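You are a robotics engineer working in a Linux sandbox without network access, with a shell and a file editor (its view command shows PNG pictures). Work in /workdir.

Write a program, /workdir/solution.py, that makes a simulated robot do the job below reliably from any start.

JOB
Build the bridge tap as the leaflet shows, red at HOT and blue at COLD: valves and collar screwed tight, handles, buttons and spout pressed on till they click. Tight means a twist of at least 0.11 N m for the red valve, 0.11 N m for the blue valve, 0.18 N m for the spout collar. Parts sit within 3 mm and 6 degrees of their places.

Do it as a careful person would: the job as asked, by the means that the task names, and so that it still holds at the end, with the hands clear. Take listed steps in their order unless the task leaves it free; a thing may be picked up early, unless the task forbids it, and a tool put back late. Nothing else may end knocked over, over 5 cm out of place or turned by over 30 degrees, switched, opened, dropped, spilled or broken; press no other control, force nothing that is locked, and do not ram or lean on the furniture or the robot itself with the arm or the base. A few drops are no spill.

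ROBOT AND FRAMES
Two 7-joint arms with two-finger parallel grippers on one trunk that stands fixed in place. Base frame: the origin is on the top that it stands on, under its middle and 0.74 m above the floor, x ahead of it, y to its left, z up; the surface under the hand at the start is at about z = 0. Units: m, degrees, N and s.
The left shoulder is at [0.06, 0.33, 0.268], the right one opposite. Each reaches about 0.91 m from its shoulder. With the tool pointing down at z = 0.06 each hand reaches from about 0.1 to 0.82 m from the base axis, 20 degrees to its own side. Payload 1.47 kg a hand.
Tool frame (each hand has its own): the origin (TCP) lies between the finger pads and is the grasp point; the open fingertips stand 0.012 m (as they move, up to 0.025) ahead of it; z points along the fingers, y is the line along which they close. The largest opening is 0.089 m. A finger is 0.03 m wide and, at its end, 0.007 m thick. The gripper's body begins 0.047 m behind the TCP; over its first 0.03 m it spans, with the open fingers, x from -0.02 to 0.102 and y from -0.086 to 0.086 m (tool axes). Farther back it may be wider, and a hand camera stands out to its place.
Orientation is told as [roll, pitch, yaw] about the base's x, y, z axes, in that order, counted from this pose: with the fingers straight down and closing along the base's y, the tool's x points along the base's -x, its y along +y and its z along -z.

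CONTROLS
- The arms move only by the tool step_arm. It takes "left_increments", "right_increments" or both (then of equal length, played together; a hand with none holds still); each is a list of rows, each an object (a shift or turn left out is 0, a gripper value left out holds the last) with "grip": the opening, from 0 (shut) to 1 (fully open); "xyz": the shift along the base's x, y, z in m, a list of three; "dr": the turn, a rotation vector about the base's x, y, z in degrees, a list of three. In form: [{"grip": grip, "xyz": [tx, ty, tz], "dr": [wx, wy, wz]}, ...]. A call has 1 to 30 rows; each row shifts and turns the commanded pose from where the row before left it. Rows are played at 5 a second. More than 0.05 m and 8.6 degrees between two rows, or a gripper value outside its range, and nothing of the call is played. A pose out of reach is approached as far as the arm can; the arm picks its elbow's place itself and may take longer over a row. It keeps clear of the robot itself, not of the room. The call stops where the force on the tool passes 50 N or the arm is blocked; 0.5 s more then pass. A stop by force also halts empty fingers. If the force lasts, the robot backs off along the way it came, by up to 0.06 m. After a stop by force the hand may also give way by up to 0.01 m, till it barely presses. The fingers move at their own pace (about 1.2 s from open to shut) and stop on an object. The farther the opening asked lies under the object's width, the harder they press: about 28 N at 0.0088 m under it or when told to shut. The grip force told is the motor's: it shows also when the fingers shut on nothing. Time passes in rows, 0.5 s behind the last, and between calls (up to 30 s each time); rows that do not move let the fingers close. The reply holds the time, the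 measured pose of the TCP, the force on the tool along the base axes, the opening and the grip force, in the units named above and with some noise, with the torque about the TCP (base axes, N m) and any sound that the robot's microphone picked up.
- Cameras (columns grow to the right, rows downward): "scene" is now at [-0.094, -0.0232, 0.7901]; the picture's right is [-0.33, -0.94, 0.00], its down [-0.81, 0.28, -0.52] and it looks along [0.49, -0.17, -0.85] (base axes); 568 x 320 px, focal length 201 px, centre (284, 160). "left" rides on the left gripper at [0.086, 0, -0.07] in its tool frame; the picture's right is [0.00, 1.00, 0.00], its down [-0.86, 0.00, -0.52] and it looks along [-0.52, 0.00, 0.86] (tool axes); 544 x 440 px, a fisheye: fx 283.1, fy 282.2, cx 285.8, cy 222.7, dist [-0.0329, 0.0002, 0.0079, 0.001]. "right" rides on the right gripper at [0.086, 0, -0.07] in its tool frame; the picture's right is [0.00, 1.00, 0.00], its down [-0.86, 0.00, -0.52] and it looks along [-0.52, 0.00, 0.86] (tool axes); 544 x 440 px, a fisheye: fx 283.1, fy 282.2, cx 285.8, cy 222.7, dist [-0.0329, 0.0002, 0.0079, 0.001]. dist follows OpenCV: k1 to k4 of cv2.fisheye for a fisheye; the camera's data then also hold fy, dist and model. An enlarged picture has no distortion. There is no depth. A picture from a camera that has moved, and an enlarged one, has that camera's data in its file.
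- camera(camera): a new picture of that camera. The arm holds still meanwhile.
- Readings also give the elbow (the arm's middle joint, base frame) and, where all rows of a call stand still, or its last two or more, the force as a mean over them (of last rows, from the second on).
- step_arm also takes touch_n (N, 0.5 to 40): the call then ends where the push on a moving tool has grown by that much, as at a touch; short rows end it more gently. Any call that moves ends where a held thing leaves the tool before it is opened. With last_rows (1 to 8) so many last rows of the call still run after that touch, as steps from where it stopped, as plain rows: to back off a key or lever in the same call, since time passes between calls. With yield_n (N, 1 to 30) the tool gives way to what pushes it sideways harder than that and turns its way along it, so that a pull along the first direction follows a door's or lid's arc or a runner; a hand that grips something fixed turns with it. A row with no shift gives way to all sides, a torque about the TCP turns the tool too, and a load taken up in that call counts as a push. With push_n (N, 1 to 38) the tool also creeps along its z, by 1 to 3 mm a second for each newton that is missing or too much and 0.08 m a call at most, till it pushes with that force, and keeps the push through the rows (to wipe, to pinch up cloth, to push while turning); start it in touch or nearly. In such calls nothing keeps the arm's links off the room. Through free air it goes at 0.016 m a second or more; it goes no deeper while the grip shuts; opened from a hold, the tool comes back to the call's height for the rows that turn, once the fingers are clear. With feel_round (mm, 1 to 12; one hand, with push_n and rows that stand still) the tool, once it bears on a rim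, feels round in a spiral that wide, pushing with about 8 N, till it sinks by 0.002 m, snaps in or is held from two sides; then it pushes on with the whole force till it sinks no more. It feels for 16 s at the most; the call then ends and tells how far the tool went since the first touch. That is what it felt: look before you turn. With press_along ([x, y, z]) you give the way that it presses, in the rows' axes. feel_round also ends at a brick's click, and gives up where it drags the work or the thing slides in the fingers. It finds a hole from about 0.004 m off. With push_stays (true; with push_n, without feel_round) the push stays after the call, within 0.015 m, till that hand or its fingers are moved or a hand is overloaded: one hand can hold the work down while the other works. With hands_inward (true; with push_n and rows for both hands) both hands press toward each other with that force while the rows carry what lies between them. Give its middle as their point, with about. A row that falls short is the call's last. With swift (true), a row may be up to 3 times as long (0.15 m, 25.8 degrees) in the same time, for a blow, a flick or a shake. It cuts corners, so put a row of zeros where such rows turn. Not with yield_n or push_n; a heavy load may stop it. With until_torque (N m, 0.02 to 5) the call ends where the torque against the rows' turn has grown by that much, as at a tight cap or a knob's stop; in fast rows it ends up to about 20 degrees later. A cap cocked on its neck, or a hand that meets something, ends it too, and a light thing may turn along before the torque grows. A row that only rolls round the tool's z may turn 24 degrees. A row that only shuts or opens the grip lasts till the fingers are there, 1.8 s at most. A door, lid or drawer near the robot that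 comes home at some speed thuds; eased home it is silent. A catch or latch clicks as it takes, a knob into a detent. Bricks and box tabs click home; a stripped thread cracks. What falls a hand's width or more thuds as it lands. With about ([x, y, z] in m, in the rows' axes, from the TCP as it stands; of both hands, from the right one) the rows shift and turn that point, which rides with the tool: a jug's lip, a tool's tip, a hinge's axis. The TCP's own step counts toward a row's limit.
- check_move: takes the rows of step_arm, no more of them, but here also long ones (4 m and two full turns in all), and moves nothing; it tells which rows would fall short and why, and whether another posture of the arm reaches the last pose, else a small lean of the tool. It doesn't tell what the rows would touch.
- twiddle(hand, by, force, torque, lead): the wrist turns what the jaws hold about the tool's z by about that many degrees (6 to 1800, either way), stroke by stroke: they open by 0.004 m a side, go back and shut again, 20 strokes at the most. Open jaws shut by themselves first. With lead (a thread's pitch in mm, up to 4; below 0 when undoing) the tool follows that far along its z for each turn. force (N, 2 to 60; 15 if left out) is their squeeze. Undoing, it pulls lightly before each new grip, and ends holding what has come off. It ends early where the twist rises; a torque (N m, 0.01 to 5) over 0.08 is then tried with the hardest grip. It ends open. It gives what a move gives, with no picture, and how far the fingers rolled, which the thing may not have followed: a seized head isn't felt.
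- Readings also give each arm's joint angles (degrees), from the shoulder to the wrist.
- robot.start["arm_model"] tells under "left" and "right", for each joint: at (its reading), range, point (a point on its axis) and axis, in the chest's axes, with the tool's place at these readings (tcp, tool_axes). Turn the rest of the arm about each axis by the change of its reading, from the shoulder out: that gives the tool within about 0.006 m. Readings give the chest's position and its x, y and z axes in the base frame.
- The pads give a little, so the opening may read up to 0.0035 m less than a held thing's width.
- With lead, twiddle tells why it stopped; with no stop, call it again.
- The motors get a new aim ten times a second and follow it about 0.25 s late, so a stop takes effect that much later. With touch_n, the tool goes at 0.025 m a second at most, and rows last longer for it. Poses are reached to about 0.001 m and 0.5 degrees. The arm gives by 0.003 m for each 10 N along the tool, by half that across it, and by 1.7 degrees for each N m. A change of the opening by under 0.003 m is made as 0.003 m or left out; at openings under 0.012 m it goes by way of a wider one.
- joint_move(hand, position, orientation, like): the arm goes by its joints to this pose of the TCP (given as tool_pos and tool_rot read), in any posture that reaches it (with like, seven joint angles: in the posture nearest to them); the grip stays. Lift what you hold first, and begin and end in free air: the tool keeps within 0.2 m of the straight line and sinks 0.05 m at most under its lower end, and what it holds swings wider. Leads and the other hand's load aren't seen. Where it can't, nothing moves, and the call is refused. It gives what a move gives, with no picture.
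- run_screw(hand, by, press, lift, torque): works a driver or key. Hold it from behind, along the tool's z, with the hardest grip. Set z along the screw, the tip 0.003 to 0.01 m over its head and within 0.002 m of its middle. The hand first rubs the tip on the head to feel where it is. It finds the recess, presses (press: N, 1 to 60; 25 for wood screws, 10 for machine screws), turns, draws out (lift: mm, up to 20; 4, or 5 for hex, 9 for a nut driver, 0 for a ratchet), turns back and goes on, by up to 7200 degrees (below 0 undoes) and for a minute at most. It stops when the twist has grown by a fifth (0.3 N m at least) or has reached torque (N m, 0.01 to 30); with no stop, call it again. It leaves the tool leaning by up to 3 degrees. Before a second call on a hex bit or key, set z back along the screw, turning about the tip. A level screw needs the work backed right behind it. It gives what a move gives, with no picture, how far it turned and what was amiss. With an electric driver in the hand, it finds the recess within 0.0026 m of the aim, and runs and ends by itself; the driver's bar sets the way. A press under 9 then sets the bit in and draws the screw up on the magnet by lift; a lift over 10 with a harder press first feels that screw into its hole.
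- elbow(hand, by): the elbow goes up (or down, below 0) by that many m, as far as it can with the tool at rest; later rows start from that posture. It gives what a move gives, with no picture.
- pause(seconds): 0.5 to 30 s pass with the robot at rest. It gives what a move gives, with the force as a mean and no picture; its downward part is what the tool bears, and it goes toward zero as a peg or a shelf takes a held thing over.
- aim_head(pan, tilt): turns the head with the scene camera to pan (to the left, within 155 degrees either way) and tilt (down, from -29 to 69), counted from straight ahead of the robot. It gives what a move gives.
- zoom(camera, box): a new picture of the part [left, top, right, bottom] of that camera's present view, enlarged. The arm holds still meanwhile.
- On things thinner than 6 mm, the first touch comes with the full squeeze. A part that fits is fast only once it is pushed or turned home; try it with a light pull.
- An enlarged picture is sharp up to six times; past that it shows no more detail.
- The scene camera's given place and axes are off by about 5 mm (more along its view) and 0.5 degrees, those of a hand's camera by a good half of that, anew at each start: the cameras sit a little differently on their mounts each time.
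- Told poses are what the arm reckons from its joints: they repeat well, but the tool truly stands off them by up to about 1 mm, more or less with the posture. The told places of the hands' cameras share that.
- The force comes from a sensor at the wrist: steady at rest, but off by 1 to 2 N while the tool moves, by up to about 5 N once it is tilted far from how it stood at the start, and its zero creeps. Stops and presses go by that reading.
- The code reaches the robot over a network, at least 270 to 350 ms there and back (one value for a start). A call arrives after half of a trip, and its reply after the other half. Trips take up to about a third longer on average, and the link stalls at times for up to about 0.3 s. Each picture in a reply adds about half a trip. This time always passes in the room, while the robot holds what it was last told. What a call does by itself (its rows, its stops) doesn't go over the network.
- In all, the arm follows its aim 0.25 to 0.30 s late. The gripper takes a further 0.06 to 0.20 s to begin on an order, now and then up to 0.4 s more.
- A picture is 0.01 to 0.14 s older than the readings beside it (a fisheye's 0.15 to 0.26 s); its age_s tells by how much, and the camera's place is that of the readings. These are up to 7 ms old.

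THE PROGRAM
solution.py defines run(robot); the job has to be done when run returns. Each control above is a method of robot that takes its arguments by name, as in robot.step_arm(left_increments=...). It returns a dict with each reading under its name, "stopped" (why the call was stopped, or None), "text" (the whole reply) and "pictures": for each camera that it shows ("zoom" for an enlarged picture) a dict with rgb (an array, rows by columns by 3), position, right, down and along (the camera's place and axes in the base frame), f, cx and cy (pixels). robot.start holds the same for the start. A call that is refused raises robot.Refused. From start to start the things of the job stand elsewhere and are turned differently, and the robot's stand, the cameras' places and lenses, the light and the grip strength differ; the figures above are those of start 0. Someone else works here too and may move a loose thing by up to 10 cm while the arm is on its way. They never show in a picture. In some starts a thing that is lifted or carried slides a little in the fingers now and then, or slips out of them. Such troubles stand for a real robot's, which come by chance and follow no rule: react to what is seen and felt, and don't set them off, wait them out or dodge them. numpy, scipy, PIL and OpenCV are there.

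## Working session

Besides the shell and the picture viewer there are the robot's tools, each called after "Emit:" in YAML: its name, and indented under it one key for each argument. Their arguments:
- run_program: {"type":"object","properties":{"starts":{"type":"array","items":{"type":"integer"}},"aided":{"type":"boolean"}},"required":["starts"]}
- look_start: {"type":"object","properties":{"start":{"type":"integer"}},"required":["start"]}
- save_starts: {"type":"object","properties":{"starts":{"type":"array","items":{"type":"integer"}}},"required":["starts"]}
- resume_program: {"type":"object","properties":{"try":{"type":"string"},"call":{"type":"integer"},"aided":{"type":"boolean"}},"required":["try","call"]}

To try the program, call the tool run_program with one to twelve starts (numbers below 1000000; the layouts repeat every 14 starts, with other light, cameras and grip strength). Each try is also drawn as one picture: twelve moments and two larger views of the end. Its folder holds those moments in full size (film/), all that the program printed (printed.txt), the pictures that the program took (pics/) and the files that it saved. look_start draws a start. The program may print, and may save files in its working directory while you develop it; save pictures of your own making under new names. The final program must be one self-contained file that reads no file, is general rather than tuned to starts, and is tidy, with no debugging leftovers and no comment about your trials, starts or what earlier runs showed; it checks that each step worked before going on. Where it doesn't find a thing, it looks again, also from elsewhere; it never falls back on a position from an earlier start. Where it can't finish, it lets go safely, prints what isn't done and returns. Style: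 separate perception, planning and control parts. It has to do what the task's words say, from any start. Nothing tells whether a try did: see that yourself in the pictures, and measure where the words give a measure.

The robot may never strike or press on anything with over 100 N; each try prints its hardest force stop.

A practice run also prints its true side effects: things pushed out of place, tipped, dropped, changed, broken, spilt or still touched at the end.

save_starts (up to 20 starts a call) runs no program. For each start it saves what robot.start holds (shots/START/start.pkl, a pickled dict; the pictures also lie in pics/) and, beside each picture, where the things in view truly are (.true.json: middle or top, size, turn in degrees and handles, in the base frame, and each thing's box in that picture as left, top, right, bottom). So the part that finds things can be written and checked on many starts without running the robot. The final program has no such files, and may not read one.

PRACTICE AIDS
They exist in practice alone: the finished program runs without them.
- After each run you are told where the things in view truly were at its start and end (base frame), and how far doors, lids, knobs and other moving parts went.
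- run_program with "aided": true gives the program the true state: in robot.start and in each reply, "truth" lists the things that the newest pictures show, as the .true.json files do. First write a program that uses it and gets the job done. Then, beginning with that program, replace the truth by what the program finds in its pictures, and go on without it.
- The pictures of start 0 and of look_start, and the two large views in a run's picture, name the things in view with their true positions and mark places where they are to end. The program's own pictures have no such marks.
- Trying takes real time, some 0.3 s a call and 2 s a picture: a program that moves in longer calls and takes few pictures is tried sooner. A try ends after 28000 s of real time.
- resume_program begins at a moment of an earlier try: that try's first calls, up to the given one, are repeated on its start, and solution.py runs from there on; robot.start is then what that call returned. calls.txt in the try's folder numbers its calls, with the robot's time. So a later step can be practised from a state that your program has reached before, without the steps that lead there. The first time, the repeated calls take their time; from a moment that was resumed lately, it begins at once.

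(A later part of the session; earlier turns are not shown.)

```bash
cd /workdir && ls && wc -l src/* && cat exp/drops.py && cat mk.sh
```

```text
P_cam.pkl
P_tool.pkl
c1.py
c2.py
c3.py
c4.py
c5.py
calib.py
carve.py
carve2.py
crop.py
dev.py
ds.py
e1.py
e2.py
e3.py
e4.py
ed.py
exp
fix.pkl
held.py
jm.pkl
jm.py
lay.py
lg.sh
m.png
m1.png
m2.png
mk.sh
mock.py
mont.py
mounts.pkl
mv.sh
o1.txt
o2.txt
ov.py
p.out
p.prof
p1.py
p2.py
p3.py
p4.py
pics
r1.pkl
r2.pkl
rp.py
runs
shots
solution.py
src
src_ctx3
src_ctx5
src_ctx6
src_ctx7
src_ctx8
start0
t1.py
t10.py
t11.py
t12.py
t13.py
t14.py
t2.py
t20.py
t21.py
t22.py
t23.py
t24.py
t25.py
t26.py
t27.py
t28.py
t29.py
t3.py
t30.py
t31.py
t32.py
t33.py
t4.py
t5.py
t6.py
t7.py
t8.py
t9.py
   285 src/a_head.py
   234 src/b_parts.py
    50 src/b_room.py
   273 src/c_vision.py
    37 src/d_table.py
   256 src/d_zfind.py
   207 src/d_zworld.py
   202 src/e_arm.py
   139 src/f_plan.py
   210 src/g_grasp.py
    47 src/g_look.py
   236 src/h_control.py
   170 src/i_crew.py
   427 src/j_job.py
  2773 total


def _run(robot):
    crew = Crew(robot); crew.survey(); porter = Porter(crew); w = crew.world; _D['world'] = w
    rng = np.random.default_rng(int(abs(crew.hands[0].tool[0, 3]) * 1e4)); done = []
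    def truth(kind, near):
        for cam in ('scene', 'left', 'right'):
            for t in crew.link.call('camera', camera=cam)['truth']:
                c = np.array(t['centre'])
                if t['name'] == kind.name and all(apart(c, o.middle) > 0.012 for o in w.known(kind)): return t
    for k in list(rng.permutation(10)) + [10]:
        seat = SEATS[k]; kind = seat.kind; _D['seat'] = seat; st = Step(porter, seat); _log('=====', seat.name); _D['troubles'] = 0
        try:
            thing = next((t for t in w.known(kind) if all(apart(t.middle, p) > 0.02 for p in done)), None)
            if thing is None: continue
            hand, tr, direct = st.choose(thing)
            if hand is None: porter.drag(thing); thing = crew.locate(kind); hand, tr, direct = st.choose(thing)
            crew.send(hand, tr.posture, tr.gap); seen = porter.found_again(hand, thing)
            if not (seen and porter.as_planned(hand, seen, thing, tr)): continue
            porter.pick(hand, seen, tr); mode = rng.choice(['low', 'low', 'high'])
            if mode == 'high':
                goal = pose(hand.tool[:3, 3] * (1, 1, 0) + UP * rng.uniform(0.2, 0.3) + (kind is SPOUT) * UP * 0.08, hand.tool[:3, :3]); hand.glide(goal)
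                u = rng.uniform(0.2, 1); goal = shifted(goal, (w.seat_pose(seat, 0)[:3, 3] - goal[:3, 3]) * (1, 1, 0) * u)
                if kind is not SPOUT and crew.space(hand, hand.gap).hand_clearance(nudged(hand.tool, np.outer(np.linspace(0, 1, 9), difference(goal, hand.tool)))).min() > 0.02 and apart(goal[:3, 3], hand.tool[:3, 3]) < 0.3: hand.glide(goal)
            for _ in range(10):
                goal = nudged(hand.tool, np.r_[0, 0, 0, np.radians(rng.uniform(10, 40)) * level(rng.uniform(0, 360))])
                if crew.space(hand, hand.gap + 0.01).postures([[hand.tool, goal]], hand.joints)[1][0] < 9: hand.glide(goal); break
            at = hand.held.middle; hand.load = None; hand.grip(hand.gap + 0.012, rest=10); crew.park(hand)
            t = truth(kind, at); _log('DROPPED', mode, _mm(at), t and (_mm(t['centre']), t.get('tilt'), t.get('yaw'), t.get('foot_top_z')))
            if t is None or t['centre'][2] < -0.05: continue
            c = np.array(t['centre']); done.append(c); w.fallen.add(kind); before = _state(w)
            if kind.count == 1:
                crew.wonder_about(at)
                try: got = crew.locate(kind, looks=7); _log('LOCATED', _mm(got.middle - c), 'tilt %.0f trust %.2f' % (angle(got.place[:3, 2], UP), got.trust))
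                except Trouble as e: _log('NOT LOCATED')
            w.loose = [o for o in w.loose if apart(o.middle, c) > 0.015 or o.kind in BLOCKS]; before = _state(w)
            views = crew.look_round(c + rng.normal(0, 0.004, 3), kind.shape.radius + 0.035)
            t = next((x for x in crew.link.readings['truth'] if x['name'] == kind.name and apart(x['centre'], c) < 0.03), t)
            _event('fallen', view=tuple(v.id for v in views), world=before, name=kind.name, truth=t)
            w.loose.append(Thing(kind, pose(c - kind.shape.middle), 1.2))
        except Trouble as e:
            porter.recover()
#!/bin/bash
cd /workdir; cat src/*.py "$@" > solution.py; python3 -m pyflakes solution.py 2>/dev/null | grep -v "redefinition of unused '_'"; python3 -c "compile(open('solution.py').read(),'s','exec')"
```

```bash
cd /workdir && for s in 1 2 3 5 8 9 10 12; do echo "== $s"; cut -c1-220 runs/029_start$s/out.txt | grep -E "DROPPED|LOCATED|TROUBLE|END|Error|error|Traceback" | head -30; tail -3 runs/029_start$s/out.txt | cut -c1-200; done
```

```text
== 1
 116.6 DROPPED low [109.8 196.4 63.2] ('[123.0 246.0 12.0]', 90, 20.0, [-0.006, 0.03])
 145.9 LOCATED [0.5 0.2 0.2] tilt 90 trust 1.68
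 205.2 DROPPED high [255.1 34.9 178.0] ('[446.0 137.0 10.0]', 90, 72.0, [-0.002, 0.021])
 245.4 LOCATED [-0.8 -0.3 -2.3] tilt 0 trust 1.65
 299.0 DROPPED low [370.9 -90.9 64.1] ('[388.0 -78.0 16.0]', 0, 50.0, [0.0, 0.031])
 354.1 DROPPED low [305.6 -192.1 63.0] ('[308.0 -199.0 13.0]', 0, 144.0, [0.0, 0.025])
 368.6 LOCATED [-0.2 0.4 -0.3] tilt 0 trust 1.84
 446.5 DROPPED high [108.9 -183.8 188.1] None
 482.6 DROPPED low [378.1 106.0 62.1] None
 518.7 DROPPED low [523.4 -313.6 65.1] None
 561.0 DROPPED low [107.8 87.2 63.2] None
 582.8 TROUBLE the blue index button did not come between the fingers as it should ['_run', 'pick'] call 315
 632.5 DROPPED high [215.4 373.8 183.1] None
 646.1 END troubles 0 MB 622 cpu 92
 646.1  view 55 2.8s  | missing ['red valve', 'blue valve', 'cross handle', 'valve shroud', 'nylon bush']
 646.1  NOT THERE
 646.1 END troubles 0 MB 622 cpu 92
== 2
 120.1 DROPPED low [379.2 23.2 62.5] ('[406.0 20.0 11.0]', 0, -141.0, [0.0, 0.022])
 198.1 DROPPED high [203.6 195.9 175.3] ('[348.0 327.0 11.0]', 0, 1.0, [0.0, 0.022])
 263.2 DROPPED low [114.7 6.5 64.5] ('[61.0 37.0 12.0]', 90, -175.0, [-0.006, 0.03])
 277.9 LOCATED [0.5 -0.1 -0.0] tilt 91 trust 1.63
 435.2 DROPPED high [265.8 -140.4 274.9] ('[334.0 -3.0 8.0]', 180, -69.0, [0.0, 0.016])
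 463.7 LOCATED [-0.3 1.6 -0.2] tilt 180 trust 1.94
 550.3 DROPPED high [210.0 -198.0 280.7] ('[-55.0 -223.0 12.0]', 90, -125.0, [0.0, 0.024])
 580.7 LOCATED [-0.4 0.6 0.1] tilt 90 trust 1.69
 674.2 DROPPED low [391.9 -442.6 68.4] ('[410.0 -433.0 16.0]', 0, 145.0, [0.0, 0.031])
 746.5 DROPPED high [244.5 -282.9 197.2] ('[224.0 -1712.0 -719.0]', 90, -95.0, [-0.744, -0.693])
 797.4 DROPPED high [263.0 -101.6 210.0] ('[206.0 33.0 21.0]', 16, -32.0, [0.01, 0.032])
 810.2 LOCATED [1.3 1.0 6.7] tilt 0 trust 1.87
 883.8 DROPPED high [219.7 -408.6 275.5] ('[658.0 -8873.0 -721.0]', 90, -92.0, [-0.745, -0.698])
 922.2 DROPPED high [317.7 -660.0 251.7] ('[327.0 -601.0 12.0]', 91, -158.0, [-0.003, 0.028])
 935.0 LOCATED [-0.3 0.5 1.4] tilt 90 trust 1.68
 959.3 END troubles 0 MB 622 cpu 186
 935.0  view 71 1.5s spout block 0.53, spout(fallen) 1.68 | missing ['spout collar', 'valve shroud']
 935.0 LOCATED [-0.3 0.5 1.4] tilt 90 trust 1.68
 959.3 END troubles 0 MB 622 cpu 186
== 3
 137.7 DROPPED high [220.7 -178.2 267.0] ('[517.0 -164.0 12.0]', 90, 74.0, [-0.006, 0.03])
 166.2 LOCATED [-0.5 -0.9 0.3] tilt 89 trust 1.64
 242.9 DROPPED low [141.0 -56.3 61.6] ('[225.0 -27.0 12.0]', 90, 38.0, [-0.006, 0.03])
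 257.6 LOCATED [-0.1 1.2 -0.0] tilt 91 trust 1.63
 317.1 DROPPED high [223.0 -92.9 252.0] ('[39.0 -64.0 11.0]', 0, -76.0, [0.0, 0.022])
 426.1 DROPPED low [526.9 -409.1 66.3] None
 470.7 DROPPED low [213.6 -71.3 60.9] None
 507.9 DROPPED high [281.8 -161.1 221.0] None
 545.6 DROPPED low [395.8 -138.6 67.6] None
 585.4 DROPPED low [597.4 -350.6 68.6] None
 623.2 DROPPED low [420.9 -439.4 64.2] None
 661.0 DROPPED low [617.9 -555.0 124.6] None
 661.0 END troubles 0 MB 622 cpu 110
 648.6  picked gap 0.022 28.5
 661.0 DROPPED low [617.9 -555.0 124.6] None
 661.0 END troubles 0 MB 622 cpu 110
== 5
 143.8 DROPPED low [407.3 76.6 58.9] None
 184.3 DROPPED low [389.2 -377.8 64.0] None
 220.9 DROPPED low [457.8 152.5 62.3] None
 260.2 DROPPED high [268.9 30.6 183.2] None
 301.0 DROPPED low [117.1 94.6 64.2] None
 345.4 DROPPED low [98.7 210.8 60.9] None
 379.1 TROUBLE the spout collar slipped out of the fingers ['_run', 'glide', 'move', 'play', 'checked'] call 206
 424.6 DROPPED low [9.0 -541.6 65.2] None
 470.0 DROPPED high [48.7 -177.8 163.3] None
 503.4 DROPPED high [253.8 -610.0 252.2] None
 503.4 END troubles 0 MB 622 cpu 78
 498.8    heard thud, thud, thud, thud F [-0.3, -0.4, 0.1]
 503.4 DROPPED high [253.8 -610.0 252.2] None
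 503.4 END troubles 0 MB 622 cpu 78
== 8
 136.9 DROPPED low [110.1 -72.1 59.2] ('[153.0 -82.0 9.0]', 48, -68.0, [-0.005, 0.023])
 150.1 LOCATED [1.1 1.4 -1.2] tilt 0 trust 1.71
 212.3 DROPPED high [298.5 -249.7 273.5] ('[-1765.0 672.0 -721.0]', 90, 139.0, [-0.747, -0.695])
 247.9 DROPPED low [4.7 -198.5 62.0] ('[-3.0 -238.0 11.0]', 0, -90.0, [0.0, 0.022])
 347.0 DROPPED high [184.7 -212.3 159.9] ('[213.0 -144.0 12.0]', 90, -102.0, [-0.006, 0.03])
 360.6 LOCATED [-2.7 -3.0 0.0] tilt 91 trust 1.68
 428.6 DROPPED high [407.1 -356.2 247.9] ('[-1943.0 828.0 -721.0]', 90, 136.0, [-0.747, -0.696])
 477.6 DROPPED low [374.0 -604.5 63.4] ('[551.0 -235.0 -726.0]', 81, 133.0, [-0.745, -0.707])
 513.6 DROPPED low [445.8 -488.4 61.5] ('[478.0 -502.0 13.0]', 0, -127.0, [0.0, 0.025])
 527.0 LOCATED [-1.5 0.3 -0.3] tilt 0 trust 1.88
 588.3 DROPPED low [87.5 -151.7 89.5] ('[115.0 -261.0 12.0]', 90, 89.0, [0.0, 0.024])
 601.7 LOCATED [-3.1 -1.4 0.1] tilt 90 trust 1.66
 665.5 DROPPED low [754.2 -427.5 160.3] ('[702.0 -938.0 -728.0]', 91, 27.0, [-0.743, -0.712])
 665.5 END troubles 0 MB 622 cpu 110
 657.3    heard thud, thud, thud, thud F [-0.4, 0.0, -0.2]
 665.5 DROPPED low [754.2 -427.5 160.3] ('[702.0 -938.0 -728.0]', 91, 27.0, [-0.743, -0.712])
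 665.5 END troubles 0 MB 622 cpu 110
== 9
 105.2 DROPPED low [372.9 76.0 61.1] ('[375.0 78.0 11.0]', 0, 58.0, [0.0, 0.022])
 168.1 DROPPED low [214.0 -2.5 69.5] ('[212.0 37.0 33.0]', 0, -55.0, [0.0, 0.066])
 181.9 LOCATED [0.4 0.3 0.0] tilt 0 trust 1.66
 253.8 DROPPED low [326.0 -3.7 61.9] ('[378.0 -18.0 9.0]', 48, -91.0, [-0.005, 0.023])
 267.0 LOCATED [-0.5 0.2 -1.2] tilt 0 trust 1.72
 314.8 DROPPED low [311.7 -147.6 59.1] None
 359.1 DROPPED high [222.0 16.7 215.9] None
 390.3 DROPPED low [82.4 -719.7 64.9] None
 439.1 DROPPED low [157.6 -72.7 67.4] None
 477.7 DROPPED high [204.8 -368.2 183.3] None
 518.6 DROPPED high [359.5 -451.4 208.4] None
 550.2 DROPPED low [117.4 -621.8 62.9] None
 563.7 END troubles 0 MB 622 cpu 87
 563.7  view 48 2.1s  | missing ['red valve', 'spout collar', 'valve shroud', 'nylon bush', 'red index button']
 563.7  NOT THERE
 563.7 END troubles 0 MB 622 cpu 87
== 10
 114.0 DROPPED low [152.9 -57.2 60.6] ('[117.0 -69.0 16.0]', 0, 119.0, [0.0, 0.031])
 228.3 DROPPED low [150.0 -208.2 64.0] ('[147.0 -310.0 13.0]', 180, -7.0, [0.0, 0.025])
 254.2 LOCATED [-1.4 -0.3 -0.5] tilt 180 trust 1.70
 320.1 DROPPED low [348.6 -181.8 67.2] ('[368.0 -255.0 16.0]', 180, -168.0, [0.0, 0.031])
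 379.4 DROPPED low [146.0 139.5 61.6] ('[183.0 165.0 12.0]', 90, -82.0, [-0.006, 0.03])
 395.7 LOCATED [0.4 0.1 -0.0] tilt 91 trust 1.71
 460.0 DROPPED high [275.1 291.5 227.1] ('[217.0 389.0 12.0]', 90, 54.0, [0.0, 0.024])
 473.6 LOCATED [-0.4 -0.6 0.2] tilt 89 trust 1.73
 521.8 DROPPED low [292.6 389.7 63.0] ('[271.0 340.0 11.0]', 180, -101.0, [0.0, 0.022])
 579.8 DROPPED low [412.2 348.3 61.5] ('[409.0 352.0 11.0]', 0, 62.0, [0.0, 0.022])
 649.6 DROPPED low [198.7 -320.0 60.2] ('[204.0 -319.0 13.0]', 0, -35.0, [0.0, 0.025])
 662.9 LOCATED [1.6 -0.7 -0.3] tilt 0 trust 1.86
 725.8 DROPPED high [227.0 25.4 219.3] ('[382.0 -204.0 9.0]', 48, -39.0, [-0.005, 0.023])
 757.4 LOCATED [1.1 0.1 -1.2] tilt 0 trust 1.78
 809.3 DROPPED low [393.9 -462.2 160.7] ('[318.0 -838.0 -728.0]', 91, 72.0, [-0.743, -0.712])
 809.3 END troubles 0 MB 622 cpu 143
 802.0    heard thud, thud F [0.2, 1.0, -1.0]
 809.3 DROPPED low [393.9 -462.2 160.7] ('[318.0 -838.0 -728.0]', 91, 72.0, [-0.743, -0.712])
 809.3 END troubles 0 MB 622 cpu 143
== 12
 149.9 DROPPED low [109.0 -188.8 62.4] ('[151.0 -228.0 16.0]', 180, -10.0, [0.0, 0.031])
 228.9 DROPPED low [154.2 198.2 62.4] ('[134.0 196.0 11.0]', 0, -130.0, [0.0, 0.022])
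 299.6 DROPPED low [352.5 122.9 62.7] ('[355.0 122.0 11.0]', 0, -95.0, [0.0, 0.022])
 395.8 DROPPED high [161.9 -431.0 246.7] ('[98.0 -512.0 14.0]', 81, 28.0, [-0.003, 0.031])
 461.5 NOT LOCATED
 515.1 DROPPED low [382.4 -457.7 63.6] ('[392.0 -451.0 13.0]', 0, -84.0, [0.0, 0.025])
 530.9 LOCATED [-0.8 0.5 -0.3] tilt 0 trust 1.82
 599.0 DROPPED low [247.6 -77.7 65.7] ('[207.0 -72.0 12.0]', 90, -101.0, [-0.006, 0.03])
 610.9 LOCATED [1.2 -0.1 0.2] tilt 90 trust 1.66
 664.1 DROPPED low [315.2 -229.5 59.6] None
 714.9 DROPPED low [268.6 2.3 60.5] None
 767.7 DROPPED low [138.1 47.6 63.4] None
 799.3 DROPPED low [66.1 -527.8 67.6] None
 814.8 END troubles 0 MB 622 cpu 152
 814.8  view 81 5.4s  | missing ['blue valve', 'valve shroud', 'red index button']
 814.8  NOT THERE
 814.8 END troubles 0 MB 622 cpu 152
```

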